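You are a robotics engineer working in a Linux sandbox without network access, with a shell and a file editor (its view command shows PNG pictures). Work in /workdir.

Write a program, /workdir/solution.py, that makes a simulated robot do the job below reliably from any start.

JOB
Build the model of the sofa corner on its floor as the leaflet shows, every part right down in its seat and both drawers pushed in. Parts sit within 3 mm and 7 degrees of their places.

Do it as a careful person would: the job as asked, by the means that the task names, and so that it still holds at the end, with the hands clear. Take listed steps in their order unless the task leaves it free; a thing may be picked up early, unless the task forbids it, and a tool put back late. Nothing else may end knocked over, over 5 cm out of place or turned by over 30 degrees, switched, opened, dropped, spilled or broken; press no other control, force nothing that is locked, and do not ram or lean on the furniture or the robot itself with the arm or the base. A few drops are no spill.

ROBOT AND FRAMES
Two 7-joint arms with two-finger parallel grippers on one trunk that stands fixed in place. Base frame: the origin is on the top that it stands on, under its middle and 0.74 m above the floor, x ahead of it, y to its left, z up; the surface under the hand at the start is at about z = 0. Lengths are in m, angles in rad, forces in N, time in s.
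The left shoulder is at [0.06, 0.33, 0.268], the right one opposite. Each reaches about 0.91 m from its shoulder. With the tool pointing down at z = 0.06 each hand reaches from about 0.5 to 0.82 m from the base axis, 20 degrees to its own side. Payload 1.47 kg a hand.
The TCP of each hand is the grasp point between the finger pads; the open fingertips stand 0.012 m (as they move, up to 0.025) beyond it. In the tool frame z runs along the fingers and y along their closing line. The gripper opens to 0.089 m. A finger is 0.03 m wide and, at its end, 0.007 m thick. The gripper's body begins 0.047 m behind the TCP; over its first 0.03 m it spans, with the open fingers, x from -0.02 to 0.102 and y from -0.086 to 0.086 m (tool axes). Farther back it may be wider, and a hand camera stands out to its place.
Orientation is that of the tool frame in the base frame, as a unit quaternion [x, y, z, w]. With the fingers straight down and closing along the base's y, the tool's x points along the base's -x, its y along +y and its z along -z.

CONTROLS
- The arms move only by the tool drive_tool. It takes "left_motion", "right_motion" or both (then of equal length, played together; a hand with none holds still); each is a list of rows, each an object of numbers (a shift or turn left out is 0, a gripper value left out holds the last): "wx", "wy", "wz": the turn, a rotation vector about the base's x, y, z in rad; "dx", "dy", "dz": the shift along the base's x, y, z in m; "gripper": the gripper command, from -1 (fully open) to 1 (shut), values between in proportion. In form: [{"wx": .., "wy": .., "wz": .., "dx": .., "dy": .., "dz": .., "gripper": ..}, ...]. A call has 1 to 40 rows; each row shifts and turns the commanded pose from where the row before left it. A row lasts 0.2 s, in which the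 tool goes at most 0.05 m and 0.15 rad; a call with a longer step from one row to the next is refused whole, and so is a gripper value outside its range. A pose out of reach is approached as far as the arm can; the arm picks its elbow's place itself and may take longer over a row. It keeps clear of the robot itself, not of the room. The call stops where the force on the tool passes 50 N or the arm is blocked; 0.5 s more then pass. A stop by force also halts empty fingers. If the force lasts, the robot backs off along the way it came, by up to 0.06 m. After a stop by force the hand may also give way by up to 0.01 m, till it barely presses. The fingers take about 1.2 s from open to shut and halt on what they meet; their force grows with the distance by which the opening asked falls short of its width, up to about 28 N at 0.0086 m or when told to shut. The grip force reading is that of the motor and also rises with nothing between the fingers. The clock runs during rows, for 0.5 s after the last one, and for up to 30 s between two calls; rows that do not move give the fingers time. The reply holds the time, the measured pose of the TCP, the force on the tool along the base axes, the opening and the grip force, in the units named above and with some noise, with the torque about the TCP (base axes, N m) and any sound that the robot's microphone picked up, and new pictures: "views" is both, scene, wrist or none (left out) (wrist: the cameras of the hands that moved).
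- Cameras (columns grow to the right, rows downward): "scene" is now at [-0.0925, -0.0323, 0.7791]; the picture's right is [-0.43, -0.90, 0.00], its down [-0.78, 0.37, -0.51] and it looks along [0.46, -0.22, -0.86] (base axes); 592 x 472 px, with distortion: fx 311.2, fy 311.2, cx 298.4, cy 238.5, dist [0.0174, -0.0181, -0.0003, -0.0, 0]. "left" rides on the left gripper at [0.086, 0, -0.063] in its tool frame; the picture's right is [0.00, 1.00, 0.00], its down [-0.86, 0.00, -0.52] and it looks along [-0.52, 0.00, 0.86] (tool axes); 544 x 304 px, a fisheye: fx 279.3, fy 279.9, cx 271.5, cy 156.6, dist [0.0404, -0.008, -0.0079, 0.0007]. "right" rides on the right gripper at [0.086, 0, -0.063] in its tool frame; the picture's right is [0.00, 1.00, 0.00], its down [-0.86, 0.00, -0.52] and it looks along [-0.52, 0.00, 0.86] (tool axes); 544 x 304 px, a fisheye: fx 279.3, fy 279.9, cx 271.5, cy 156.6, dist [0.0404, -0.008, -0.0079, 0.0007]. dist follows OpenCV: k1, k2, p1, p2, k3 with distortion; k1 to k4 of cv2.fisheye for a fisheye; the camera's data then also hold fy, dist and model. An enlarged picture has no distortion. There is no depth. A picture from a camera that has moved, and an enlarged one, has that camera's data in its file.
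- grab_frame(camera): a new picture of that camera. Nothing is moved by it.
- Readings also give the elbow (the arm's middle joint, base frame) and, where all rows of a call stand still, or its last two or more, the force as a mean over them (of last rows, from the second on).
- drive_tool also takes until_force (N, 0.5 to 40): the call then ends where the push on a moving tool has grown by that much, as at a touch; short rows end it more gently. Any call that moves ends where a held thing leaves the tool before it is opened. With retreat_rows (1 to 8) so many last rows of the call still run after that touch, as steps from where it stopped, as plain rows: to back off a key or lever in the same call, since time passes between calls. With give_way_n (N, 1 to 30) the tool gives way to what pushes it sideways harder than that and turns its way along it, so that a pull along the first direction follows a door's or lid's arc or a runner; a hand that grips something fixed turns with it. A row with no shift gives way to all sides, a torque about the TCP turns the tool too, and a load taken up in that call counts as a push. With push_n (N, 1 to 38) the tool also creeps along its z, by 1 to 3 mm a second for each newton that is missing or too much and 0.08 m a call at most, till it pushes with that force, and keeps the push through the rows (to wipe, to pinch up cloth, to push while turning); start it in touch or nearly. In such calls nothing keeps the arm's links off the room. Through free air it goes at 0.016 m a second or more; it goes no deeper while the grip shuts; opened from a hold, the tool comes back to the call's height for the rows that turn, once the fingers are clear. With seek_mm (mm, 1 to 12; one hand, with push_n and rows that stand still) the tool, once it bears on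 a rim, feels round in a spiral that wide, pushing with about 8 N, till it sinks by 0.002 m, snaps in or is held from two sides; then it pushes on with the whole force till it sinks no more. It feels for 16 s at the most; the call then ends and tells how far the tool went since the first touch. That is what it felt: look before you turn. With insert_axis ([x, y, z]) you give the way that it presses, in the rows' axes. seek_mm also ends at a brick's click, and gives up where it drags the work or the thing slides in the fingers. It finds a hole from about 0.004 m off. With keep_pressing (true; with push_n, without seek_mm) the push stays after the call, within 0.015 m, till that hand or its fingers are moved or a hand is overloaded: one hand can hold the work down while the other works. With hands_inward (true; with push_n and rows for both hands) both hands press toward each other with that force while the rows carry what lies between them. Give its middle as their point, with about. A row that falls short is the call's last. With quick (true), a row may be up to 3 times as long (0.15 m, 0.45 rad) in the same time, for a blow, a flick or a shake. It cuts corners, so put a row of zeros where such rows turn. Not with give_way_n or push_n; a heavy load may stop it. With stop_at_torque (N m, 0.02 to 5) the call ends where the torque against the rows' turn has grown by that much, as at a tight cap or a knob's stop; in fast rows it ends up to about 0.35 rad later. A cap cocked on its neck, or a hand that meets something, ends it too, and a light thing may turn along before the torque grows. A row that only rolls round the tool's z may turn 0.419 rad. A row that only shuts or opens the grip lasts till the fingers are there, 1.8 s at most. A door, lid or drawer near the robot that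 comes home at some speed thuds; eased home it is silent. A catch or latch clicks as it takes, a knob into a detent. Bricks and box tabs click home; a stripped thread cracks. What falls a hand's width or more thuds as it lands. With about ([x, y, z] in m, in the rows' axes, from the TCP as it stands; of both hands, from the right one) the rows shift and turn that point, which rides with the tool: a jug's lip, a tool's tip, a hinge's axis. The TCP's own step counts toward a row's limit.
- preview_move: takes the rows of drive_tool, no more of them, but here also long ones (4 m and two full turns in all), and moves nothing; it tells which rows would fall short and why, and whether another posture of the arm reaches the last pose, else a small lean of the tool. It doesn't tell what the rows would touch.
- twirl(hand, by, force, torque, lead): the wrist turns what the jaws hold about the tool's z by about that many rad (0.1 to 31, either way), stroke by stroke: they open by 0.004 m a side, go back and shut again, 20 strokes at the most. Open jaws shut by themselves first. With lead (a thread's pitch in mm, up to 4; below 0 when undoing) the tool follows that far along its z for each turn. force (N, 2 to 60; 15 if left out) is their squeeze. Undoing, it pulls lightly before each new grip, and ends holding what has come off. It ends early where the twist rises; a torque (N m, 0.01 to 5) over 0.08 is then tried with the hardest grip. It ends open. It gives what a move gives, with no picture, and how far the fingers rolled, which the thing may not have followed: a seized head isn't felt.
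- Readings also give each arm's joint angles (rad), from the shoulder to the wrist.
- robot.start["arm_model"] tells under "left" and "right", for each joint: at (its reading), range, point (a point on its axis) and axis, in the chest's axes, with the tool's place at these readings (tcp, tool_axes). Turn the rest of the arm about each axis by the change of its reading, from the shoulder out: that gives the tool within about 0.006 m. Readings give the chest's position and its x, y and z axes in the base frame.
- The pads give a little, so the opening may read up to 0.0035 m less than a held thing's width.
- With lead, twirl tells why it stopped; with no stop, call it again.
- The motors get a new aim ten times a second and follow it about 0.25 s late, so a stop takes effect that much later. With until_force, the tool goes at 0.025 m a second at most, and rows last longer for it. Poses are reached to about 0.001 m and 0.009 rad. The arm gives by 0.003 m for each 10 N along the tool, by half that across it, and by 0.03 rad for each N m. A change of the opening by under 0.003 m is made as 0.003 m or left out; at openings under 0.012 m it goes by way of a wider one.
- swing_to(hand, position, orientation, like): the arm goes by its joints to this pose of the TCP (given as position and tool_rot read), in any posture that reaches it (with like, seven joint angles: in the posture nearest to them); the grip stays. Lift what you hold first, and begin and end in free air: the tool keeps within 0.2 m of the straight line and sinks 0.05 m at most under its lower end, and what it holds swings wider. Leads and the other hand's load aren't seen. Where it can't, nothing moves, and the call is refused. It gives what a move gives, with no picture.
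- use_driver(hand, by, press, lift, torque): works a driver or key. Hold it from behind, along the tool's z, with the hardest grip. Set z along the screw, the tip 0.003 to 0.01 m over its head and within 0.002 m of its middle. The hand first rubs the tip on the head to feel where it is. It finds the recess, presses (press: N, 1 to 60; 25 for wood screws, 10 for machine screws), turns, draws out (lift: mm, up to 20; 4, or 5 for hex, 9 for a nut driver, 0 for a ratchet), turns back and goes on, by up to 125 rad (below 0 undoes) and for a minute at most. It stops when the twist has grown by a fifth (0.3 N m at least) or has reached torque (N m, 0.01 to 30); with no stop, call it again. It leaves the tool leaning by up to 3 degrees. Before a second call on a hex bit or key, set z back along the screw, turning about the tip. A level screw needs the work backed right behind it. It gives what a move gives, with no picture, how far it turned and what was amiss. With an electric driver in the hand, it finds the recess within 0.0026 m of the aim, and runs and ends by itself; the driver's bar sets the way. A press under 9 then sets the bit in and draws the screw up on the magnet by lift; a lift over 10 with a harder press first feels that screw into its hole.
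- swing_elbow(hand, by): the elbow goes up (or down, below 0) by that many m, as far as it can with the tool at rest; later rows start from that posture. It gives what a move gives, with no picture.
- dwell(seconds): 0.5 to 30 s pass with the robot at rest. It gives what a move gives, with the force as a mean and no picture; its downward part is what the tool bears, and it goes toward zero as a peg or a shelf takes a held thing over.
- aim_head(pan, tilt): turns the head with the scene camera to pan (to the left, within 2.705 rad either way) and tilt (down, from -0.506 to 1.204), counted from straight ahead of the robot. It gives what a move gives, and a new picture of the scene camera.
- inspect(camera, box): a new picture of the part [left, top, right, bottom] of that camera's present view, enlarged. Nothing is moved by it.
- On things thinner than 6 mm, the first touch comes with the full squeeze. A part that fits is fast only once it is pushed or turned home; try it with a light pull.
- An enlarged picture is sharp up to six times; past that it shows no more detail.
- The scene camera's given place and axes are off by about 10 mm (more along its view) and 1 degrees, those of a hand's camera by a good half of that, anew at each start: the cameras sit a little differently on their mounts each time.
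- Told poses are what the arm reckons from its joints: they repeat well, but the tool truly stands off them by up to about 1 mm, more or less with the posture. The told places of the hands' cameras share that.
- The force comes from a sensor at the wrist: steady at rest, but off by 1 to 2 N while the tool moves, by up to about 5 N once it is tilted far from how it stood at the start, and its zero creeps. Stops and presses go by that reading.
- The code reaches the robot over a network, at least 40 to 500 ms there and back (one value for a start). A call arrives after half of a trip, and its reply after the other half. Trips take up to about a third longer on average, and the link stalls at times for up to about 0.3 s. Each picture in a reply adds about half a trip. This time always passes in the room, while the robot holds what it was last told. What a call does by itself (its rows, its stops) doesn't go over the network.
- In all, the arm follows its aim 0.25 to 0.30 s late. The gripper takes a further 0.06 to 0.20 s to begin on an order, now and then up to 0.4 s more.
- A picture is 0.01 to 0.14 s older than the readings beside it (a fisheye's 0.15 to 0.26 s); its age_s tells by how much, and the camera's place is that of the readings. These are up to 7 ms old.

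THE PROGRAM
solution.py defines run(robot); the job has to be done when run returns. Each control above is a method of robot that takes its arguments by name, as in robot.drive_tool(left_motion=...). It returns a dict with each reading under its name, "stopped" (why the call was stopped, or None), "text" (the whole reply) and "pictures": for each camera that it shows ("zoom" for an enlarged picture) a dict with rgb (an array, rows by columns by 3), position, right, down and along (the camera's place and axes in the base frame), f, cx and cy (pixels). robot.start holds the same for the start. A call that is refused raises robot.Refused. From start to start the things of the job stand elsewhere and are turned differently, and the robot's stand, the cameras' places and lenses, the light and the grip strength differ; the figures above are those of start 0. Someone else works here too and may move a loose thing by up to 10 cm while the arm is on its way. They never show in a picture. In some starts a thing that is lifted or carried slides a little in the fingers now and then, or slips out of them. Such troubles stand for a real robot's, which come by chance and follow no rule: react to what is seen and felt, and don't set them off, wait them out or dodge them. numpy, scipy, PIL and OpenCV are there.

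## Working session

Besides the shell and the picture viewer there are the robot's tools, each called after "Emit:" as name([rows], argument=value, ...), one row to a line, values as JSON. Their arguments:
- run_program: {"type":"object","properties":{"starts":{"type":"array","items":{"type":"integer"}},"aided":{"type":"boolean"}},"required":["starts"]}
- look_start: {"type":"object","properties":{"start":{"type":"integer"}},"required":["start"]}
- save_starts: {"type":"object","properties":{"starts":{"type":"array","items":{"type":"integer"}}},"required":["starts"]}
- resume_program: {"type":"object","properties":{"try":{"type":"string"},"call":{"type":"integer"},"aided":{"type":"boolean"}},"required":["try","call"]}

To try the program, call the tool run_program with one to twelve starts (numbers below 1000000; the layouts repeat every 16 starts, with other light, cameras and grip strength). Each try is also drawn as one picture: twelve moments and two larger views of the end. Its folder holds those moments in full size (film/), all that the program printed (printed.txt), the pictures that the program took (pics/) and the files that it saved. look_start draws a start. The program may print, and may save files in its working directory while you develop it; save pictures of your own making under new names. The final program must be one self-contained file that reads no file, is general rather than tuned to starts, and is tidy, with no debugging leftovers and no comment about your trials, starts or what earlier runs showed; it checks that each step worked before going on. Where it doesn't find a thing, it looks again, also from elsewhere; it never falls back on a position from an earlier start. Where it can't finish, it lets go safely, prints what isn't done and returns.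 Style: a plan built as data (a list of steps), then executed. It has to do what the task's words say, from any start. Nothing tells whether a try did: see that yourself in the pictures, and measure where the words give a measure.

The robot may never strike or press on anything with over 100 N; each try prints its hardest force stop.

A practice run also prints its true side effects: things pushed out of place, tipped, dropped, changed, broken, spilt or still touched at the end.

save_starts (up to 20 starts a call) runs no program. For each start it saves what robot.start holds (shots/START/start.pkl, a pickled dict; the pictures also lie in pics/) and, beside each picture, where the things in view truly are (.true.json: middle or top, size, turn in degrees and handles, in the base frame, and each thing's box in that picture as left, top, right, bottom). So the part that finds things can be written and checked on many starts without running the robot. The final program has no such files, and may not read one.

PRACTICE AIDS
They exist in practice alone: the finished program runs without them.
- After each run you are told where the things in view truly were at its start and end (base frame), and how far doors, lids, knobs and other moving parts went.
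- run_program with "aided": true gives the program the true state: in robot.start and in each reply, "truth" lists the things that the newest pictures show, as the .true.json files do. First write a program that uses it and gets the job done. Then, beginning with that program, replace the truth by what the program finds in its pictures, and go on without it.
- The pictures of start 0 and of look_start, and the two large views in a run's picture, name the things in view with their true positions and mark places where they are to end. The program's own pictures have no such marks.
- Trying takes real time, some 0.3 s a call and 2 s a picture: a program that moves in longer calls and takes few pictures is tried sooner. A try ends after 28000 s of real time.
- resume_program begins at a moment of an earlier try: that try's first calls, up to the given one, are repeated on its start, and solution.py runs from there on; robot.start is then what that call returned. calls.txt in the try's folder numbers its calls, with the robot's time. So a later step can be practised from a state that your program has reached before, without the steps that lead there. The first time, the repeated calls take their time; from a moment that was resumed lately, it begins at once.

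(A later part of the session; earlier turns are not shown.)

```bash
cd /workdir; cat src/j_work.py src/f_sight.py; ls runs | tail -5; ls runs/*027* 
```

```text
# ---------------------------------------------------------------------------
# Picking up, carrying and seating
# ---------------------------------------------------------------------------

TOUCH = 5.0             # N
CREEP = 1.2 * MM        # a row's length where a touch is expected
LOW_HOVER = 7 * MM      # how far before the mouth of the seat the last picture is taken
SEATED = 1.5 * MM       # how far short of the end of its way a part may stop
SURE = 0.72             # the least match of a part that is where it is thought to be


def refit_held(view, kind, hold, cover):
    """The tool's frame in the held part's as a picture shows it, with the part where it was or slid in the fingers."""
    down = -view.tool[2, :3]
    axes = frame(turn=np.c_[np.cross((0, 1, 0), down), (0, 1, 0), down]) @ frame((0, 0, 0.015))

    def pose(x):
        return axes @ twist(x) @ inv(axes) @ inv(hold)

    def place(v, x):
        return inv(v.T) @ v.tool @ pose(x)

    still = fit([view], kind.shape, place, np.zeros(6), np.array([0.3, 0.4, 0.3, 4, 6, 8]) * MM, cover, widths=(0.7, 0.4, 0.3))
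    steps = grid((0, 1), (0, 1), (0.01, 0.001), (0, 1), (0.2, 0.02), (0, 1)) + (0, 0, 0.007, 0, 0, 0)
    moved = fit([view], kind.shape, place, np.zeros(6), np.array([0.5, 0.4, 8, 6, 150, 10]) * MM, cover,
                (steps, 0.018 + 0.2 * kind.shape.radius, 0.6 * MM))
    found = moved if moved.match > still.match + 0.08 else still
    say("held", kind.name, "still", still.x * 1e3, still.match, "moved", moved.x * 1e3, moved.match)
    return inv(pose(found.x)), found


def holding(carry):
    return abs(carry.arm.gap - carry.width + 1.5 * MM) < 3.5 * MM


def check_hold(carry):
    """Note where the carried part is now; raises Lost if it has left the fingers."""
    carry.thing.pose = carry.arm.tool @ inv(carry.hold)
    if not holding(carry) or "left the tool" in (carry.arm.rig.reading["stopped"] or ""):
        say("slip", carry.arm.gap * 1e3, carry.arm.rig.reading["stopped"], carry.thing.middle * 1e3)
        raise Lost(carry.thing, "slipped out of the fingers")


class Blocked(Trouble):
    """One end of a carry can't be reached in the way planned."""

    def __init__(self, carry, end):
        super().__init__(f"the {carry.arm.name} hand can't {('take', 'deliver')[end]} the {carry.thing.kind.name} that way")
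        self.name = carry.names[end]


class Worker:
    """Does the handling of one part at a time."""

    def __init__(self, room, mover):
        self.room, self.mover = room, mover
        self.carry = None       # the carry under way, from shutting the fingers to opening them

    def free_hand(self):
        """Put back what a hand still holds after a mishap."""
        carry, self.carry = self.carry, None
        if carry and holding(carry):
            check_hold(carry)
            self.put_back(carry)

    def look_at(self, arm, thing):
        """Set the pose of a loose thing right from a picture close by; returns the fit."""
        view = arm.picture(thing.middle, thing.kind.shape.radius + 0.035)
        cover = self.room.cover([thing])
        found, result = refit(thing, [view], cover, 8 * MM, 10 * DEG)
        say("look", thing.kind.name, (found.middle - thing.middle) * 1e3, yaw_of(found.pose @ inv(thing.pose)) / DEG, result.match, result.seen)
        show("look", view, [found])
        if result.match > SURE:
            thing.pose = found.pose
        return result

    def approach(self, carry):
        if not self.mover.visit(carry.arm, raised(carry.grasp, carry.look), carry.opening):
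            raise Blocked(carry, 0)

    def pick(self, carry):
        """Take hold of the part from above it; its hold in the carry is then the measured one."""
        arm, thing, planned = carry.arm, carry.thing, carry.grasp
        if self.look_at(arm, thing).match < SURE:
            raise Lost(thing, "is not where it was seen")
        gaps = carry.width, carry.opening
        for other in self.room.things:
            if other.kind.grips and other is not thing and not other.seated and hand_room(carry.grasp[None], gaps, other.blocks)[0] < 6 * MM:
                self.look_at(arm, other)
        change = step_between(planned, carry.grasp)
        if norm(change[:3]) > 0.012 or norm(change[3:]) > 0.25 or hand_room(carry.grasp[None], gaps, self.room.blocks([thing]))[0] < 1 * MM:
            raise Trouble(f"the {thing.kind.name} needs another grasp")
        if not arm.can_follow([raised(carry.grasp, carry.look - 0.012), carry.grasp]):
            raise Blocked(carry, 0)
        arm.drive(raised(carry.grasp, carry.look - 0.012), rest=0)
        if arm.drive(carry.grasp, pace=0.005, until_force=TOUCH):
            arm.drive(raised(carry.grasp, carry.look))
            raise Lost(thing, "was in the way of the fingers")
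        thing.pose, carry.spin = thing.pose @ carry.spin, np.eye(4)
        self.grip(carry)

    def drag(self, carry):
        """Bear on a flat part with the shut fingers and draw it over the table."""
        arm, start, end = carry.arm, carry.grasp, carry.landing @ carry.hold
        if not arm.can_follow([start, end]):
            raise Blocked(carry, 0)
        arm.drive(raised(start, 0.01), pace=0.02, rest=0)
        if arm.drive(raised(start, -0.01), pace=2 * MM, rest=0, until_force=3.0):
            arm.drive(shifted(arm.aim, end[:3, 3] - start[:3, 3]), pace=3 * MM, push_n=5)
            carry.thing.pose = carry.landing
        arm.drive(raised(arm.aim, carry.look), pace=0.015)

    def grip(self, carry):
        """Shut the fingers, and measure how the part sits in them."""
        arm, thing = carry.arm, carry.thing
        arm.set_gap(0.0)
        view = arm.picture(thing.middle, thing.kind.shape.radius + 0.008)
        found, result = refit(thing, [view], self.room.cover([thing]), 3 * MM, 4 * DEG)
        say("grip", arm.gap * 1e3, carry.width * 1e3, (inv(arm.tool) @ np.r_[found.middle - thing.middle, 0])[:3] * 1e3, yaw_of(found.pose @ inv(thing.pose)) / DEG, result.match, result.seen)
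        show("grip", view, [found])
        if not holding(carry) or result.match < 0.45:
            self.let_go(arm, min(max(carry.opening, arm.gap + 8 * MM), OPEN), carry.look * UP)
            raise Lost(thing, "could not be gripped")
        thing.pose, carry.origin, carry.hold = found.pose, found.pose, inv(found.pose) @ view.tool
        self.carry = carry

    def let_go(self, arm, gap, away):
        arm.set_gap(gap)
        self.carry = None
        arm.drive(shifted(arm.aim, away), pace=0.015)

    def transport(self, carry, pose):
        """Carry the part to a pose; False if there is no way."""
        try:
            arrived = self.mover.go(carry.arm, pose @ carry.hold, carry.width, (carry.thing, inv(carry.hold)))
        except Trouble as trouble:
            print(f"On the way with the {carry.thing.kind.name}: {trouble}.")
            arrived = False
        check_hold(carry)
        return arrived

    def bring(self, carry):
        """Carry the part to just before its landing."""
        if not self.transport(carry, shifted(carry.landing, carry.standoff)):
            raise Blocked(carry, 1)

    def put_back(self, carry):
        """Stand the part where it was taken from or, if there is no way there, on what is under it."""
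        if norm(carry.thing.pose[:3, 3] - carry.origin[:3, 3]) < 3 * MM or self.transport(carry, raised(carry.origin, 0.02)):
            self.set_down(carry, carry.origin, carry.opening)
        else:
            self.set_down(carry, raised(carry.thing.pose, -carry.thing.corners[:, 2].min()), carry.opening)
            raise Lost(carry.thing, "had to be left on the way")

    def set_down(self, carry, pose, release):
        """Lower the carried part from above a pose till it touches, and let go."""
        arm, thing = carry.arm, carry.thing
        view = arm.picture(thing.middle, thing.kind.shape.radius + 0.02)
        carry.hold, _ = refit_held(view, thing.kind, carry.hold, ())
        goal = pose @ carry.hold
        if not arm.drive(raised(goal, 4 * MM), pace=0.005, until_force=TOUCH):
            arm.drive(raised(goal, -3 * MM), pace=CREEP, rest=0, until_force=3.0)
        check_hold(carry)
        say("set down", step_between(goal, arm.tool) * 1e3)
        thing.pose = pose
        self.let_go(arm, release, 0.04 * UP)

    def sight(self, view, thing, carrier):
        """The carrier's pose as this view shows it, where the camera's own errors are those for the part."""
        floor = self.room.floor
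        seen, r1 = fit_freely(view, LANDMARKS, floor.pose, np.array([1.5, 1.5, 0.7, 2, 2, 4]) * MM, (1.2, 0.7, 0.4, 0.3), self.room.cover([floor]))
        error = seen @ inv(floor.pose)
        say("floor", r1.x * 1e3, r1.spread[:3] * 1e3, r1.match, r1.seen)
        if carrier is not floor:
            cover = [(shape, error @ pose) for shape, pose in self.room.cover([carrier, thing])] + [(thing.kind.shape, thing.pose)]
            slack = np.array([1.5, 1.5, 0.4, 2, 2, 1e-3 if carrier.kind.turns == ROUND else 10]) * MM
            seen, r2 = fit_freely(view, carrier.kind.shape, error @ carrier.pose, slack, (1.2, 0.7, 0.4, 0.3), cover)
            say("carrier", r2.x * 1e3, r2.spread[:3] * 1e3, r2.match, r2.seen)
        return seen

    def sight_seat(self, carry, carrier):
        """The tool frame at which the held part is in its seat, from a picture of both."""
        arm, thing = carry.arm, carry.thing
        check_hold(carry)
        view = arm.picture(carry.landing[:3, 3], 0.11)
        carry.hold, _ = refit_held(view, thing.kind, carry.hold, self.room.cover([thing]))
        thing.pose = view.tool @ inv(carry.hold)
        seen = self.sight(view, thing, carrier)
        show("seat", view, [thing, Thing(carrier.kind, seen)])
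        return seen @ inv(carrier.pose) @ carry.landing @ carry.hold

    def insert(self, carry, carrier, entry):
        """Move the carried part home in its seat; False if it doesn't go in."""
        arm, way = carry.arm, unit(entry)
        goal = self.sight_seat(carry, carrier)
        if norm(carry.standoff) > norm(entry) + LOW_HOVER + 6 * MM:
            arm.drive(shifted(goal, carry.standoff + 3 * MM * way), rest=0)
            arm.drive(shifted(goal, -entry - LOW_HOVER * way), pace=0.005, rest=2, until_force=TOUCH)
            goal = self.sight_seat(carry, carrier)
        for feel in (False, False, True, True):
            arm.drive(shifted(goal, -entry - 6 * MM * way), shifted(goal, -entry - 2.5 * MM * way), rest=1)
            check_hold(carry)
            stopped = arm.drive(shifted(goal, 3 * MM * way), pace=CREEP, rest=0, until_force=TOUCH)
            check_hold(carry)
            say("insert", bool(stopped), "short", (goal[:3, 3] - arm.tool[:3, 3]) @ way * 1e3, "off", step_between(goal, arm.tool) * 1e3, arm.force)
            short = (goal[:3, 3] - arm.tool[:3, 3]) @ way
            if short > SEATED and (feel or short < norm(entry) - 3.5 * MM):
                arm.play([{}] * 2, push_n=10, seek_mm=3, insert_axis=way.tolist())
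                check_hold(carry)
                say("seek", step_between(goal, arm.tool) * 1e3, arm.rig.reading["stopped"], arm.rig.reading["text"][-300:].replace("\n", "|"))
            short = (goal[:3, 3] - arm.tool[:3, 3]) @ way
            if short < SEATED:
                return True
            arm.drive(shifted(arm.aim, -(max(norm(entry) - short, 0) + 5 * MM) * way), pace=0.004, rest=2)
            goal = self.sight_seat(carry, carrier)
        return False

    def seat(self, carry, carrier, entry):
        """Put the carried part home and let go; its pose is then the one that a last picture shows."""
        arm, thing = carry.arm, carry.thing
        if not self.insert(carry, carrier, entry):
            arm.drive(shifted(carry.landing, carry.standoff) @ carry.hold, pace=0.01)
            raise Blocked(carry, 1)
        thing.pose = carry.landing
        self.let_go(arm, carry.release, -0.012 * unit(entry))
        arm.drive(raised(arm.aim, 0.04), rest=2)
        view = arm.picture(thing.middle, max(thing.kind.shape.radius + 0.03, 0.09))
        error = self.sight(view, thing, self.room.floor) @ inv(self.room.floor.pose)
        cover = [(shape, error @ pose) for shape, pose in self.room.cover([thing])]
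        slack = np.array([2, 2, 2, 20, 20, 1e-3 if thing.kind.turns == ROUND else 20]) * MM
        pose, result = fit_freely(view, thing.kind.shape, error @ carry.landing, slack, (1.5, 1, 0.6, 0.4), cover)
        say("after", result.x * 1e3, result.match, result.seen)
        show("after", view, [Thing(thing.kind, pose)])
        if result.match < 0.55 or result.seen < 0.05:
            raise Lost(thing, "is not to be seen in its seat")
        thing.pose = inv(error) @ pose


# ---------------------------------------------------------------------------
# Finding the floor, and setting the cameras right by it
# ---------------------------------------------------------------------------

FLOOR_TOP = FLOOR.shape.high[2]


def plan_view(view, image, low, high, z, cell):
    """The picture as seen from straight above, rows along x and columns along y; and where it is known."""
    x, y = np.meshgrid(np.arange(low[0], high[0], cell), np.arange(low[1], high[1], cell), indexing="ij")
    local = apply(inv(view.T), np.stack([x, y, np.full_like(x, z)], -1))
    pixels = view.pixel(local)
    return sample(image, pixels), view.holds(pixels) & (local[..., 2] > 0)


def spot_floor(view, middle, reach, yaws):
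    """The pose at which the pattern of the floor's dark holes fits the picture best."""
    cell, half = 3 * MM, 85
    low = np.array(middle[:2]) - reach - half * cell
    grey, known = plan_view(view, view.smooth.mean(2), low, 2 * np.array(middle[:2]) - low, FLOOR_TOP, cell)
    around = cv2.morphologyEx(grey, cv2.MORPH_CLOSE, np.ones((21, 21)))
    dark = (np.clip(1.3 - 1.5 * grey / (around + 1), 0, 0.8) * known).astype(np.float32)
    best = (-np.inf, None)
    for yaw in yaws:
        pattern = np.zeros((2 * half + 1, 2 * half + 1), np.float32)
        for hole in FLOOR.shape.holes:
            corners = apply(upright(0, 0, 0, yaw), hole)[:, 1::-1] * MM / cell + half
            cv2.fillConvexPoly(pattern, np.round(corners * 8).astype(np.int32), 1.0, shift=3)
        pattern = cv2.GaussianBlur(pattern, (0, 0), 1.0) - cv2.GaussianBlur(pattern, (0, 0), 5.0)
        _, score, _, (column, row) = cv2.minMaxLoc(cv2.matchTemplate(dark, pattern, cv2.TM_CCORR))
        if score > best[0]:
            best = score, upright(*(low + (np.array([row, column]) + half) * cell), 0, yaw)
    return best[1]


def fit_freely(view, shape, pose, slack, widths, cover=()):
    """Fit all six freedoms of a pose in one view; returns the pose and the fit."""
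    found = fit([view], shape, lambda v, x: inv(v.T) @ pose @ twist(x), np.zeros(6), slack, cover=cover, widths=widths)
    return pose @ twist(found.x), found


def sight_floor(view, guess, reach, turn):
    """The floor's pose in a view of a camera that may still be off by a centimetre, and the fit."""
< truncated lines 284-768 >
...pkl
s088_after_window.jpg
s088_after_window.pkl
s089_review_window.jpg
s089_review_window.pkl
s090_review_window.jpg
s090_review_window.pkl
s091_review_window.jpg
s091_review_window.pkl
s092_review_window.jpg
s092_review_window.pkl
s093_review_window.jpg
s093_review_window.pkl
s094_review_window.jpg
s094_review_window.pkl
solution.py

runs/027_start5:
calls.txt
film
film.png
final.jpg
log.txt
pics
printed.txt
room.pkl
s001_look_leg.jpg
s001_look_leg.pkl
s002_grip_leg.jpg
s002_grip_leg.pkl
s003_seat_leg.jpg
s003_seat_leg.pkl
s004_seat_leg.jpg
s004_seat_leg.pkl
s005_after_leg.jpg
s005_after_leg.pkl
s006_look_leg.jpg
s006_look_leg.pkl
s007_grip_leg.jpg
s007_grip_leg.pkl
s008_seat_leg.jpg
s008_seat_leg.pkl
s009_seat_leg.jpg
s009_seat_leg.pkl
s010_seat_leg.jpg
s010_seat_leg.pkl
s011_after_leg.jpg
s011_after_leg.pkl
s012_look_leg.jpg
s012_look_leg.pkl
s013_grip_leg.jpg
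s013_grip_leg.pkl
s014_seat_leg.jpg
s014_seat_leg.pkl
s015_after_leg.jpg
s015_after_leg.pkl
s016_look_leg.jpg
s016_look_leg.pkl
s017_grip_leg.jpg
s017_grip_leg.pkl
s018_seat_leg.jpg
s018_seat_leg.pkl
s019_seat_leg.jpg
s019_seat_leg.pkl
s020_seat_leg.jpg
s020_seat_leg.pkl
s021_after_leg.jpg
s021_after_leg.pkl
s022_look_base.jpg
s022_look_base.pkl
s023_grip_base.jpg
s023_grip_base.pkl
s024_seat_base.jpg
s024_seat_base.pkl
s025_after_base.jpg
s025_after_base.pkl
s026_look_pad.jpg
s026_look_pad.pkl
s027_grip_pad.jpg
s027_grip_pad.pkl
s028_seat_pad.jpg
s028_seat_pad.pkl
s029_after_pad.jpg
s029_after_pad.pkl
s030_look_pad.jpg
s030_look_pad.pkl
s031_grip_pad.jpg
s031_grip_pad.pkl
s032_seat_pad.jpg
s032_seat_pad.pkl
s033_after_pad.jpg
s033_after_pad.pkl
s034_look_back.jpg
s034_look_back.pkl
s035_grip_back.jpg
s035_grip_back.pkl
s036_seat_back.jpg
s036_seat_back.pkl
s037_after_back.jpg
s037_after_back.pkl
s038_look_armrest.jpg
s038_look_armrest.pkl
s039_grip_armrest.jpg
s039_grip_armrest.pkl
s040_seat_armrest.jpg
s040_seat_armrest.pkl
s041_seat_armrest.jpg
s041_seat_armrest.pkl
s042_after_armrest.jpg
s042_after_armrest.pkl
s043_look_armrest.jpg
s043_look_armrest.pkl
s044_grip_armrest.jpg
s044_grip_armrest.pkl
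s045_seat_armrest.jpg
s045_seat_armrest.pkl
s046_seat_armrest.jpg
s046_seat_armrest.pkl
s047_after_armrest.jpg
s047_after_armrest.pkl
s048_look_trestle.jpg
s048_look_trestle.pkl
s049_grip_trestle.jpg
s049_grip_trestle.pkl
s050_seat_trestle.jpg
s050_seat_trestle.pkl
s051_after_trestle.jpg
s051_after_trestle.pkl
s052_look_trestle.jpg
s052_look_trestle.pkl
s053_grip_trestle.jpg
s053_grip_trestle.pkl
s054_look_trestle.jpg
s054_look_trestle.pkl
s055_grip_trestle.jpg
s055_grip_trestle.pkl
s056_seat_trestle.jpg
s056_seat_trestle.pkl
s057_after_trestle.jpg
s057_after_trestle.pkl
s058_look_tabletop.jpg
s058_look_tabletop.pkl
s059_grip_tabletop.jpg
s059_grip_tabletop.pkl
s060_seat_tabletop.jpg
s060_seat_tabletop.pkl
s061_after_tabletop.jpg
s061_after_tabletop.pkl
s062_look_lampstand.jpg
s062_look_lampstand.pkl
s063_grip_lampstand.jpg
s063_grip_lampstand.pkl
s064_seat_lampstand.jpg
s064_seat_lampstand.pkl
s065_after_lampstand.jpg
s065_after_lampstand.pkl
s066_look_lampshade.jpg
s066_look_lampshade.pkl
s067_grip_lampshade.jpg
s067_grip_lampshade.pkl
s068_seat_lampshade.jpg
s068_seat_lampshade.pkl
s069_after_lampshade.jpg
s069_after_lampshade.pkl
s070_look_sideboard.jpg
s070_look_sideboard.pkl
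s071_grip_sideboard.jpg
s071_grip_sideboard.pkl
s072_seat_sideboard.jpg
s072_seat_sideboard.pkl
s073_after_sideboard.jpg
s073_after_sideboard.pkl
s074_look_vase.jpg
s074_look_vase.pkl
s075_grip_vase.jpg
s075_grip_vase.pkl
s076_seat_vase.jpg
s076_seat_vase.pkl
s077_after_vase.jpg
s077_after_vase.pkl
s078_look_drawer.jpg
s078_look_drawer.pkl
s079_grip_drawer.jpg
s079_grip_drawer.pkl
s080_look_drawer.jpg
s080_look_drawer.pkl
s081_grip_drawer.jpg
s081_grip_drawer.pkl
s082_seat_drawer.jpg
s082_seat_drawer.pkl
s083_after_drawer.jpg
s083_after_drawer.pkl
s084_look_drawer.jpg
s084_look_drawer.pkl
s085_grip_drawer.jpg
s085_grip_drawer.pkl
s086_seat_drawer.jpg
s086_seat_drawer.pkl
s087_after_drawer.jpg
s087_after_drawer.pkl
s088_look_window.jpg
s088_look_window.pkl
s089_grip_window.jpg
s089_grip_window.pkl
s090_seat_window.jpg
s090_seat_window.pkl
s091_seat_window.jpg
s091_seat_window.pkl
s092_after_window.jpg
s092_after_window.pkl
s093_review_window.jpg
s093_review_window.pkl
s094_review_window.jpg
s094_review_window.pkl
s095_review_window.jpg
s095_review_window.pkl
s096_review_window.jpg
s096_review_window.pkl
s097_review_window.jpg
s097_review_window.pkl
s098_review_window.jpg
s098_review_window.pkl
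solution.py

runs/027_start6:
calls.txt
film
film.png
final.jpg
log.txt
pics
printed.txt
room.pkl
s001_look_leg.jpg
s001_look_leg.pkl
s002_grip_leg.jpg
s002_grip_leg.pkl
s003_seat_leg.jpg
s003_seat_leg.pkl
s004_after_leg.jpg
s004_after_leg.pkl
s005_look_leg.jpg
s005_look_leg.pkl
s006_grip_leg.jpg
s006_grip_leg.pkl
s007_seat_leg.jpg
s007_seat_leg.pkl
s008_seat_leg.jpg
s008_seat_leg.pkl
s009_seat_leg.jpg
s009_seat_leg.pkl
s010_after_leg.jpg
s010_after_leg.pkl
s011_look_leg.jpg
s011_look_leg.pkl
s012_grip_leg.jpg
s012_grip_leg.pkl
s013_seat_leg.jpg
s013_seat_leg.pkl
s014_after_leg.jpg
s014_after_leg.pkl
s015_look_leg.jpg
s015_look_leg.pkl
s016_grip_leg.jpg
s016_grip_leg.pkl
s017_seat_leg.jpg
s017_seat_leg.pkl
s018_seat_leg.jpg
s018_seat_leg.pkl
s019_seat_leg.jpg
s019_seat_leg.pkl
s020_after_leg.jpg
s020_after_leg.pkl
s021_look_base.jpg
s021_look_base.pkl
s022_grip_base.jpg
s022_grip_base.pkl
s023_seat_base.jpg
s023_seat_base.pkl
s024_after_base.jpg
s024_after_base.pkl
s025_look_pad.jpg
s025_look_pad.pkl
s026_grip_pad.jpg
s026_grip_pad.pkl
s027_seat_pad.jpg
s027_seat_pad.pkl
s028_after_pad.jpg
s028_after_pad.pkl
s029_look_pad.jpg
s029_look_pad.pkl
s030_grip_pad.jpg
s030_grip_pad.pkl
s031_seat_pad.jpg
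s031_seat_pad.pkl
s032_after_pad.jpg
s032_after_pad.pkl
s033_look_back.jpg
s033_look_back.pkl
s034_grip_back.jpg
s034_grip_back.pkl
s035_seat_back.jpg
s035_seat_back.pkl
s036_after_back.jpg
s036_after_back.pkl
s037_look_armrest.jpg
s037_look_armrest.pkl
s038_grip_armrest.jpg
s038_grip_armrest.pkl
s039_again_armrest.jpg
s039_again_armrest.pkl
s040_again_armrest.jpg
s040_again_armrest.pkl
s041_again_armrest.jpg
s041_again_armrest.pkl
s042_look_armrest.jpg
s042_look_armrest.pkl
s043_grip_armrest.jpg
s043_grip_armrest.pkl
s044_again_armrest.jpg
s044_again_armrest.pkl
s045_again_armrest.jpg
s045_again_armrest.pkl
s046_again_armrest.jpg
s046_again_armrest.pkl
s047_look_armrest.jpg
s047_look_armrest.pkl
s048_again_armrest.jpg
s048_again_armrest.pkl
s049_again_armrest.jpg
s049_again_armrest.pkl
s050_again_armrest.jpg
s050_again_armrest.pkl
s051_look_armrest.jpg
s051_look_armrest.pkl
s052_grip_armrest.jpg
s052_grip_armrest.pkl
s053_seat_armrest.jpg
s053_seat_armrest.pkl
s054_seat_armrest.jpg
s054_seat_armrest.pkl
s055_after_armrest.jpg
s055_after_armrest.pkl
s056_look_armrest.jpg
s056_look_armrest.pkl
s057_grip_armrest.jpg
s057_grip_armrest.pkl
s058_look_armrest.jpg
s058_look_armrest.pkl
s059_grip_armrest.jpg
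s059_grip_armrest.pkl
s060_look_armrest.jpg
s060_look_armrest.pkl
s061_grip_armrest.jpg
s061_grip_armrest.pkl
s062_look_armrest.jpg
s062_look_armrest.pkl
s063_grip_armrest.jpg
s063_grip_armrest.pkl
s064_look_armrest.jpg
s064_look_armrest.pkl
s065_grip_armrest.jpg
s065_grip_armrest.pkl
s066_look_armrest.jpg
s066_look_armrest.pkl
s067_grip_armrest.jpg
s067_grip_armrest.pkl
s068_look_armrest.jpg
s068_look_armrest.pkl
s069_grip_armrest.jpg
s069_grip_armrest.pkl
s070_look_armrest.jpg
s070_look_armrest.pkl
s071_grip_armrest.jpg
s071_grip_armrest.pkl
s072_look_armrest.jpg
s072_look_armrest.pkl
s073_grip_armrest.jpg
s073_grip_armrest.pkl
s074_look_armrest.jpg
s074_look_armrest.pkl
s075_grip_armrest.jpg
s075_grip_armrest.pkl
s076_look_armrest.jpg
s076_look_armrest.pkl
s077_grip_armrest.jpg
s077_grip_armrest.pkl
s078_look_armrest.jpg
s078_look_armrest.pkl
s079_grip_armrest.jpg
s079_grip_armrest.pkl
s080_look_armrest.jpg
s080_look_armrest.pkl
s081_grip_armrest.jpg
s081_grip_armrest.pkl
s082_look_armrest.jpg
s082_look_armrest.pkl
s083_grip_armrest.jpg
s083_grip_armrest.pkl
s084_look_armrest.jpg
s084_look_armrest.pkl
s085_grip_armrest.jpg
s085_grip_armrest.pkl
s086_look_armrest.jpg
s086_look_armrest.pkl
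s087_grip_armrest.jpg
s087_grip_armrest.pkl
s088_look_armrest.jpg
s088_look_armrest.pkl
s089_grip_armrest.jpg
s089_grip_armrest.pkl
s090_look_armrest.jpg
s090_look_armrest.pkl
s091_grip_armrest.jpg
s091_grip_armrest.pkl
s092_look_armrest.jpg
s092_look_armrest.pkl
s093_grip_armrest.jpg
s093_grip_armrest.pkl
s094_look_armrest.jpg
s094_look_armrest.pkl
s095_grip_armrest.jpg
s095_grip_armrest.pkl
solution.py

runs/027_start8:
calls.txt
film
film.png
final.jpg
log.txt
pics
printed.txt
room.pkl
s001_look_leg.jpg
s001_look_leg.pkl
s002_grip_leg.jpg
s002_grip_leg.pkl
s003_seat_leg.jpg
s003_seat_leg.pkl
s004_after_leg.jpg
s004_after_leg.pkl
s005_look_leg.jpg
s005_look_leg.pkl
s006_grip_leg.jpg
s006_grip_leg.pkl
s007_seat_leg.jpg
s007_seat_leg.pkl
s008_seat_leg.jpg
s008_seat_leg.pkl
s009_after_leg.jpg
s009_after_leg.pkl
s010_look_leg.jpg
s010_look_leg.pkl
s011_grip_leg.jpg
s011_grip_leg.pkl
s012_seat_leg.jpg
s012_seat_leg.pkl
s013_seat_leg.jpg
s013_seat_leg.pkl
s014_seat_leg.jpg
s014_seat_leg.pkl
s015_after_leg.jpg
s015_after_leg.pkl
s016_look_leg.jpg
s016_look_leg.pkl
s017_grip_leg.jpg
s017_grip_leg.pkl
s018_again_leg.jpg
s018_again_leg.pkl
s019_again_leg.jpg
s019_again_leg.pkl
s020_again_leg.jpg
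s020_again_leg.pkl
s021_look_leg.jpg
s021_look_leg.pkl
s022_grip_leg.jpg
s022_grip_leg.pkl
s023_seat_leg.jpg
s023_seat_leg.pkl
s024_seat_leg.jpg
s024_seat_leg.pkl
s025_seat_leg.jpg
s025_seat_leg.pkl
s026_after_leg.jpg
s026_after_leg.pkl
s027_look_base.jpg
s027_look_base.pkl
s028_grip_base.jpg
s028_grip_base.pkl
s029_seat_base.jpg
s029_seat_base.pkl
s030_after_base.jpg
s030_after_base.pkl
s031_look_pad.jpg
s031_look_pad.pkl
s032_grip_pad.jpg
s032_grip_pad.pkl
s033_seat_pad.jpg
s033_seat_pad.pkl
s034_after_pad.jpg
s034_after_pad.pkl
s035_look_pad.jpg
s035_look_pad.pkl
s036_grip_pad.jpg
s036_grip_pad.pkl
s037_again_pad.jpg
s037_again_pad.pkl
s038_again_pad.jpg
s038_again_pad.pkl
s039_again_pad.jpg
s039_again_pad.pkl
s040_again_pad.jpg
s040_again_pad.pkl
s041_again_pad.jpg
s041_again_pad.pkl
s042_again_pad.jpg
s042_again_pad.pkl
s043_look_pad.jpg
s043_look_pad.pkl
s044_grip_pad.jpg
s044_grip_pad.pkl
s045_seat_pad.jpg
s045_seat_pad.pkl
s046_after_pad.jpg
s046_after_pad.pkl
s047_look_back.jpg
s047_look_back.pkl
s048_grip_back.jpg
s048_grip_back.pkl
s049_seat_back.jpg
s049_seat_back.pkl
s050_after_back.jpg
s050_after_back.pkl
s051_look_armrest.jpg
s051_look_armrest.pkl
s052_grip_armrest.jpg
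s052_grip_armrest.pkl
s053_seat_armrest.jpg
s053_seat_armrest.pkl
s054_seat_armrest.jpg
s054_seat_armrest.pkl
s055_after_armrest.jpg
s055_after_armrest.pkl
s056_look_armrest.jpg
s056_look_armrest.pkl
s057_grip_armrest.jpg
s057_grip_armrest.pkl
s058_seat_armrest.jpg
s058_seat_armrest.pkl
s059_seat_armrest.jpg
s059_seat_armrest.pkl
s060_after_armrest.jpg
s060_after_armrest.pkl
s061_look_trestle.jpg
s061_look_trestle.pkl
s062_grip_trestle.jpg
s062_grip_trestle.pkl
s063_seat_trestle.jpg
s063_seat_trestle.pkl
s064_after_trestle.jpg
s064_after_trestle.pkl
s065_look_trestle.jpg
s065_look_trestle.pkl
s066_grip_trestle.jpg
s066_grip_trestle.pkl
s067_seat_trestle.jpg
s067_seat_trestle.pkl
s068_seat_trestle.jpg
s068_seat_trestle.pkl
s069_seat_trestle.jpg
s069_seat_trestle.pkl
s070_after_trestle.jpg
s070_after_trestle.pkl
s071_again_tabletop.jpg
s071_again_tabletop.pkl
s072_again_tabletop.jpg
s072_again_tabletop.pkl
s073_again_tabletop.jpg
s073_again_tabletop.pkl
s074_look_tabletop.jpg
s074_look_tabletop.pkl
s075_grip_tabletop.jpg
s075_grip_tabletop.pkl
s076_seat_tabletop.jpg
s076_seat_tabletop.pkl
s077_after_tabletop.jpg
s077_after_tabletop.pkl
s078_look_lampstand.jpg
s078_look_lampstand.pkl
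s079_grip_lampstand.jpg
s079_grip_lampstand.pkl
s080_again_lampstand.jpg
s080_again_lampstand.pkl
s081_again_lampstand.jpg
s081_again_lampstand.pkl
s082_again_lampstand.jpg
s082_again_lampstand.pkl
s083_look_lampstand.jpg
s083_look_lampstand.pkl
s084_again_lampstand.jpg
s084_again_lampstand.pkl
s085_again_lampstand.jpg
s085_again_lampstand.pkl
s086_again_lampstand.jpg
s086_again_lampstand.pkl
s087_look_lampstand.jpg
s087_look_lampstand.pkl
s088_again_lampstand.jpg
s088_again_lampstand.pkl
s089_again_lampstand.jpg
s089_again_lampstand.pkl
s090_again_lampstand.jpg
s090_again_lampstand.pkl
s091_look_lampstand.jpg
s091_look_lampstand.pkl
s092_again_lampstand.jpg
s092_again_lampstand.pkl
s093_again_lampstand.jpg
s093_again_lampstand.pkl
s094_again_lampstand.jpg
s094_again_lampstand.pkl
s095_look_lampstand.jpg
s095_look_lampstand.pkl
s096_again_lampstand.jpg
s096_again_lampstand.pkl
s097_again_lampstand.jpg
s097_again_lampstand.pkl
s098_again_lampstand.jpg
s098_again_lampstand.pkl
s099_look_lampstand.jpg
s099_look_lampstand.pkl
s100_again_lampstand.jpg
s100_again_lampstand.pkl
s101_again_lampstand.jpg
s101_again_lampstand.pkl
s102_again_lampstand.jpg
s102_again_lampstand.pkl
s103_look_lampstand.jpg
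s103_look_lampstand.pkl
s104_grip_lampstand.jpg
s104_grip_lampstand.pkl
s105_look_lampstand.jpg
s105_look_lampstand.pkl
s106_grip_lampstand.jpg
s106_grip_lampstand.pkl
s107_seat_lampstand.jpg
s107_seat_lampstand.pkl
s108_after_lampstand.jpg
s108_after_lampstand.pkl
s109_look_lampshade.jpg
s109_look_lampshade.pkl
s110_grip_lampshade.jpg
s110_grip_lampshade.pkl
s111_seat_lampshade.jpg
s111_seat_lampshade.pkl
s112_after_lampshade.jpg
s112_after_lampshade.pkl
s113_again_sideboard.jpg
s113_again_sideboard.pkl
s114_again_sideboard.jpg
s114_again_sideboard.pkl
s115_again_sideboard.jpg
s115_again_sideboard.pkl
s116_look_sideboard.jpg
s116_look_sideboard.pkl
s117_grip_sideboard.jpg
s117_grip_sideboard.pkl
s118_seat_sideboard.jpg
s118_seat_sideboard.pkl
s119_after_sideboard.jpg
s119_after_sideboard.pkl
s120_look_vase.jpg
s120_look_vase.pkl
s121_grip_vase.jpg
s121_grip_vase.pkl
s122_seat_vase.jpg
s122_seat_vase.pkl
s123_after_vase.jpg
s123_after_vase.pkl
s124_look_drawer.jpg
s124_look_drawer.pkl
s125_grip_drawer.jpg
s125_grip_drawer.pkl
s126_seat_drawer.jpg
s126_seat_drawer.pkl
s127_after_drawer.jpg
s127_after_drawer.pkl
s128_look_drawer.jpg
s128_look_drawer.pkl
s129_grip_drawer.jpg
s129_grip_drawer.pkl
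s130_seat_drawer.jpg
s130_seat_drawer.pkl
s131_after_drawer.jpg
s131_after_drawer.pkl
s132_again_drawer.jpg
s132_again_drawer.pkl
s133_again_drawer.jpg
s133_again_drawer.pkl
s134_again_drawer.jpg
s134_again_drawer.pkl
s135_look_window.jpg
s135_look_window.pkl
s136_grip_window.jpg
s136_grip_window.pkl
s137_seat_window.jpg
s137_seat_window.pkl
s138_seat_window.jpg
s138_seat_window.pkl
s139_seat_window.jpg
s139_seat_window.pkl
s140_after_window.jpg
s140_after_window.pkl
s141_review_window.jpg
s141_review_window.pkl
s142_review_window.jpg
s142_review_window.pkl
s143_review_window.jpg
s143_review_window.pkl
s144_review_window.jpg
s144_review_window.pkl
s145_review_window.jpg
s145_review_window.pkl
s146_review_window.jpg
s146_review_window.pkl
solution.py
```

```bash
cd /workdir; sed -n 38,200p src/f_sight.py; cat src/fa_spot.py
```

```text
def fit_freely(view, shape, pose, slack, widths, cover=()):
    """Fit all six freedoms of a pose in one view; returns the pose and the fit."""
    found = fit([view], shape, lambda v, x: inv(v.T) @ pose @ twist(x), np.zeros(6), slack, cover=cover, widths=widths)
    return pose @ twist(found.x), found


def sight_floor(view, guess, reach, turn):
    """The floor's pose in a view of a camera that may still be off by a centimetre, and the fit."""
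    pose = spot_floor(view, guess[:3, 3], reach, yaw_of(guess) + grid((turn, 2 * DEG))[:, 0])
    for widths in ((4, 3, 2, 1.5), (1.2, 0.8, 0.6, 0.5)):
        pose, found = fit_freely(view, FLOOR.shape, pose, [0.02] * 3 + [0.04] * 3, widths)
    return pose, found


def solve_fix(sightings, floor, slack):
    """From (told camera, floor in the camera's frame) pairs: the camera's fix, the floor, and the misfit of each."""
    marks = np.array(rectangle(20, -20, 30, 240, 160)) * MM

    def misfits(x):
        true = apply(floor @ upright(x[6], x[7], 0, x[8]), marks)
        return np.array([apply(told @ twist(x[:6]) @ local, marks) - true for told, local in sightings])

    x = least_squares(lambda x: np.r_[misfits(x).ravel() / (0.3 * MM), x / slack], np.zeros(9), loss="soft_l1", x_scale=MM).x
    return twist(x[:6]), floor @ upright(x[6], x[7], 0, x[8]), norm(misfits(x), axis=2).mean(1)


def calibrate(views, floor):
    """A hand camera's fix from its views of the floor, the high ones first; also the floor and each view's misfit."""
    slack = np.array([0.01] * 3 + [0.015] * 3 + [0.03, 0.03, 0.05])
    fix, sightings = np.eye(4), {}
    for index in [*range(len(views))] * 2:
        view = views[index]
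        view.T = view.told @ fix
        if len(sightings) < 3:
            pose, found = sight_floor(view, floor, 0.04, 4 * DEG)
        else:
            pose, found = fit_freely(view, FLOOR.shape, floor, [0.003] * 3 + [0.006] * 3, (1.5, 1.0, 0.7, 0.5, 0.4, 0.3))
        sightings.pop(index, None)
        if found.match > 0.8:
            sightings[index] = view.told, inv(view.T) @ pose
        if sightings:
            fix, floor, misfits = solve_fix(list(sightings.values()), floor, slack)
    return fix, floor, misfits if sightings else []


# ---------------------------------------------------------------------------
# Finding the parts by their colours and outlines
# ---------------------------------------------------------------------------

COARSE = 2
KIT_REACH = 0.68      # what lies farther from the floor than this is more likely somebody else's
TINT_NOISE = np.array([0.03, 0.04, 0.25], np.float32)


def tints(colours):
    red, green, blue = np.moveaxis(np.log(colours + 8), -1, 0)
    return np.stack([red - green, green - blue, green], -1)


def table_tint(views, floor):
    """The table's colour in one camera, from round the floor."""
    points = apply(floor, grid((0.3, 0.01), (0.2, 0.01), (0, 1)) + FLOOR.shape.middle * (1, 1, 0))
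    found = []
    for view in views:
        pixels = view.project(points)
        keep = view.holds(pixels) & ~view.covered(points + 1 * MM * UP, [(FLOOR.shape, floor)])
        found.append(sample(view.smooth, pixels)[0][keep])
    return np.median(tints(np.vstack(found)), 0)


class Tinted:
    """A view at half size, as the difference of its colours from the bare table nearby."""

    def __init__(self, view, table):
        self.view, self.maps = view, {}
        tint = tints(view.smooth[::COARSE, ::COARSE]) - table.astype(np.float32)
        ground = 0
        for tolerance in (2.5, 1.2):
            bare = np.exp(-0.5 * (((tint - ground) / (tolerance * TINT_NOISE)) ** 2).sum(2, keepdims=True))
            ground = cv2.GaussianBlur(tint * bare, (0, 0), 10) / (cv2.GaussianBlur(bare, (0, 0), 10)[..., None] + 0.03)
        self.tint = (tint - ground * np.float32((1, 1, 0.5))) / TINT_NOISE

    def likeness(self, kind):
        """From 0 to 1, how much of each pixel has the colour of this kind."""
        for colour in set(kind.colours) - set(self.maps):
            aim = np.float32(colour) / TINT_NOISE
            share = np.clip(self.tint @ aim / (aim @ aim), 0, 1.6)
            stray = norm(self.tint - share[..., None] * aim, axis=2) / (1.5 + 0.2 * share * norm(aim))
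            self.maps[colour] = np.minimum(share, 1) * np.exp(-0.5 * stray ** 2)
        return np.max([self.maps[colour] for colour in kind.colours], 0)

    def on_level(self, pixels, z):
        """Where the lines of sight through these pixels of the half-size picture cross a height."""
        view = self.view
        rays = np.insert((np.atleast_2d(pixels) * COARSE - view.centre) / view.focal, 2, 1, 1) @ view.T[:3, :3].T
        return view.eye + rays * ((z - view.eye[2]) / np.minimum(rays[:, 2:], -0.05))

    def stencil(self, thing):
        """The thing's silhouette less a band round it, and the pixel of its corner."""
        outlines = [self.view.project(cloud) / COARSE for cloud in thing.coloured]
        corner = np.floor(np.vstack(outlines).min(0)).astype(int) - 4
        inside = np.zeros(np.clip(np.ceil(np.vstack(outlines).max(0)).astype(int) + 5 - corner, 1, 600)[::-1], np.uint8)
        for outline in outlines:
            cv2.fillConvexPoly(inside, cv2.convexHull(np.round((outline - corner) * 8).astype(np.int32)), 1, shift=3)
        band = cv2.dilate(inside, np.ones((7, 7))) - inside
        return np.float32(inside / max(inside.sum(), 1) - band / max(band.sum(), 1)), corner

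    def slide(self, thing, likeness, reach):
        """Slide the thing over its support, by up to reach pixels, to where its colour fills it best."""
        stencil, corner = self.stencil(thing)
        size = np.array(stencil.shape[::-1]) + 2 * reach
        patch = cv2.warpAffine(likeness, np.c_[np.eye(2), reach - corner], tuple(size), flags=cv2.INTER_NEAREST)
        _, score, _, place = cv2.minMaxLoc(cv2.matchTemplate(patch, stencil, cv2.TM_CCORR))
        pixel = self.view.project(thing.middle) / COARSE + place - reach
        return score, Thing(thing.kind, shifted(thing.pose, self.on_level(pixel, thing.middle[2])[0] - thing.middle))

    def patches(self, kind, z, cover):
        """Places at this height where the picture has a patch of the kind's colour."""
        likeness = self.likeness(kind)
        scale = self.view.focal[0] / COARSE / (1.3 * (self.view.eye[2] - z))
        size = max(1.0, 0.3 * scale * np.prod(kind.shape.high - kind.shape.low) ** (1 / 3))
        blob = cv2.GaussianBlur(likeness, (0, 0), size) - cv2.GaussianBlur(likeness, (0, 0), 2.5 * size)
        peaks = np.argwhere((blob > 0.12) & (blob == cv2.dilate(blob, np.ones((int(4 * size) | 1,) * 2))))[:, ::-1]
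        points = self.on_level(peaks, z)
        return points[self.view.holds(peaks * COARSE, 4) & in_reach(points) & ~self.view.covered(points, cover)]

    def contrast(self, thing, cover):
        """How much more of its colour lies inside the thing's outline than outside; None if too little is in view."""
        if not self.view.holds(self.view.project(thing.middle)):
            return None
        stencil, corner = self.stencil(thing)
        means, ground = [], FLOOR_TOP if thing.corners[:, 2].min() > FLOOR_TOP / 2 else 0.0
        for part, z, least in ((stencil > 0, thing.middle[2], 0.55), (stencil < 0, ground + 1 * MM, 0.25)):
            pixels = np.argwhere(part)[::1 + part.sum() // 200, ::-1] + corner
            free = self.view.holds(pixels * COARSE) & ~self.view.covered(self.on_level(pixels, z), cover)
            if free.sum() <= least * len(free):
                return None
            means.append(self.likeness(thing.kind)[tuple(pixels[free].T[::-1])].mean())
        return means[0] - means[1]


def in_reach(points):
    return (points[..., 0] > -0.1) & (points[..., 0] < 0.75) & (np.abs(points[..., 1]) < 1.0)


def slid(pose, x):
    """The pose shifted over the table by x[0] and x[1], and turned on the spot by x[2]."""
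    return frame(pose[:3, 3] + (x[0], x[1], 0), upright(0, 0, 0, x[2])[:3, :3] @ pose[:3, :3])


def half_turned(thing):
    about = upright(*thing.middle)
    return Thing(thing.kind, about @ upright(0, 0, 0, np.pi) @ inv(about) @ thing.pose)


def spins_freely(thing):
    return thing.kind.turns == ROUND and abs(thing.pose[2, 2]) > 0.9


def refit(thing, views, cover, reach, turn, widths=(1.2, 0.7, 0.4, 0.3, 0.3)):
    """The thing where its edges fit these views, up to reach and turn from where it was thought to be; and the fit."""
    turn = 1e-6 if spins_freely(thing) else turn
    cell = reach / 8
    steps = grid((reach, cell), (reach, cell), (turn, max(cell / thing.kind.shape.radius, turn / 8)))
    found = fit(views, thing.kind.shape, lambda v, x: inv(v.T) @ slid(thing.pose, x), np.zeros(3), [reach, reach, turn],
                cover=cover, search=(steps, 1.5 * reach + turn * thing.kind.shape.radius, 0.7 * cell), widths=widths)
    return Thing(thing.kind, slid(thing.pose, found.x)), found


def refit_freely(thing, views, cover, slack, widths):
    """The thing with all six freedoms fitted, turned about its middle; and the fit."""
    centre = frame(thing.middle)

    def pose(x):
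        return centre @ twist(x) @ inv(centre) @ thing.pose

    found = fit(views, thing.kind.shape, lambda v, x: inv(v.T) @ pose(x), np.zeros(6), np.repeat(slack, 3), cover, widths=widths)
    return Thing(thing.kind, pose(found.x)), found


def proposals(kind, tinted, cover, fallen):
    """Things of this kind that would explain a patch of colour in one of the views, with their scores."""
    found = []
    supports, rests = ((0.0, FLOOR_TOP), kind.rests) if fallen else ((0.0,), kind.rests[:1 + len(kind.falls)])
    for seen, support, rest in itertools.product(tinted, supports, rests):
        model = Thing(kind, raised(rest, support))
        likeness = seen.likeness(kind)
        sweep = 0 if spins_freely(model) else 360 if kind.turns != 2 or rest is not kind.rests[0] else 180
        for point in seen.patches(kind, model.middle[2], cover):
            reach = int((0.8 if kind.mirrors else 0.5) * kind.shape.radius * seen.view.focal[0] / COARSE / norm(point - seen.view.eye)) + 3
            yaws = np.arange(0, sweep + 1, 10 if kind.shape.radius > 0.05 else 15) * DEG
            turned_ones = [Thing(kind, upright(0, 0, 0, yaw) @ model.pose) for yaw in yaws]
            found.append(max((seen.slide(Thing(kind, shifted(t.pose, point - t.middle)), likeness, reach) for t in turned_ones),
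                             key=lambda pair: pair[0]))
    return sorted((pair for pair in found if pair[0] > 0.25), key=lambda pair: -pair[0])


def alike(a, b, reach, turn):
    """Whether two things of one kind stand much the same."""
    if norm(a.middle - b.middle) > reach:
        return False
    agree = dot(a.pose[:3, :3].T, b.pose[:3, :3].T)
    return agree[2] > np.cos(turn) and (a.kind.turns == ROUND or np.abs(agree).min() > np.cos(turn))


def appraise(thing, tinted, cover, reach=10 * MM, fallen=False):
    """The thing fitted to the views that show it from different sides, and from 0 to 1 how well they bear it out."""
    showing, sides = [], []
    for seen in sorted(tinted, key=lambda t: norm(t.view.project(thing.middle) / t.view.size - 0.5)):
        side = unit(seen.view.eye - thing.middle)
        if len(showing) < 5 and all(side @ other < 0.995 for other in sides) and seen.contrast(thing, cover) is not None:
            showing.append(seen)
            sides.append(side)
    if not showing:
        return 0.0, thing
    views, widths = [seen.view for seen in showing], (2, 1.3, 1)
    thing, found = refit(thing, views, cover, reach, 12 * DEG, widths)
    doubt = False
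    if thing.kind.turns == 1:
        twin, rival = refit(half_turned(thing), views, cover, 3 * MM, 2 * DEG, widths)
        doubt = abs(rival.evidence - found.evidence) < 0.12
        if rival.evidence > found.evidence:
            thing, found = twin, rival
    if fallen and len(views) > 1 and found.match < 0.85:
        leaning, better = refit_freely(thing, views, cover, (0.01, 0.4), (5, 4, 3, 2.5, *widths))
        if better.match > found.match + 0.12:
            thing, found = leaning, better
    thing.doubt = doubt
    contrasts = [seen.contrast(thing, cover) or 0.0 for seen in showing]
    thing.info = ([round(float(c),2) for c in contrasts], round(float(found.match), 2)); thing.views=views
    return np.mean(np.clip([*contrasts, 0.2], 0, 0.6)) / 0.6 * found.match ** 2, thing


def discover(kind, count, tinted, room, fallen=False):
    """Add up to count things of this kind that the views show to the room."""
    cover, taken, tried, rated = room.cover(), room.blocks(), [], []
    for _, thing in proposals(kind, tinted, cover, fallen):
        if len(tried) < 6 + 4 * count + 10 * fallen and not any(alike(thing, t, 7 * MM, 20 * DEG) for t in tried) \
                and clearance(thing.blocks, taken) > -8 * MM:
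            tried.append(thing)
            merit, thing = appraise(thing, tinted, cover, fallen=fallen)
            aside = abs(apply(inv(room.floor.pose), thing.middle)[0])
            merit *= np.interp(aside, (KIT_REACH - 0.08, KIT_REACH), (1, 0.4))
            rated += [(merit * (1.0 if thing.pose[2, 2] > 0.9 or fallen else 0.6), thing)] * bool(merit > 0.15)
    found = []
    LOG.append((kind, [r for r in rated if clearance(r[1].blocks, taken) > -3 * MM]))
    for _, thing in sorted(rated, key=lambda pair: -pair[0]):
        if len(found) < count and clearance(thing.blocks, room.blocks()) > -3 * MM:
            found.append(thing)
            room.things.append(thing)
    return found
```

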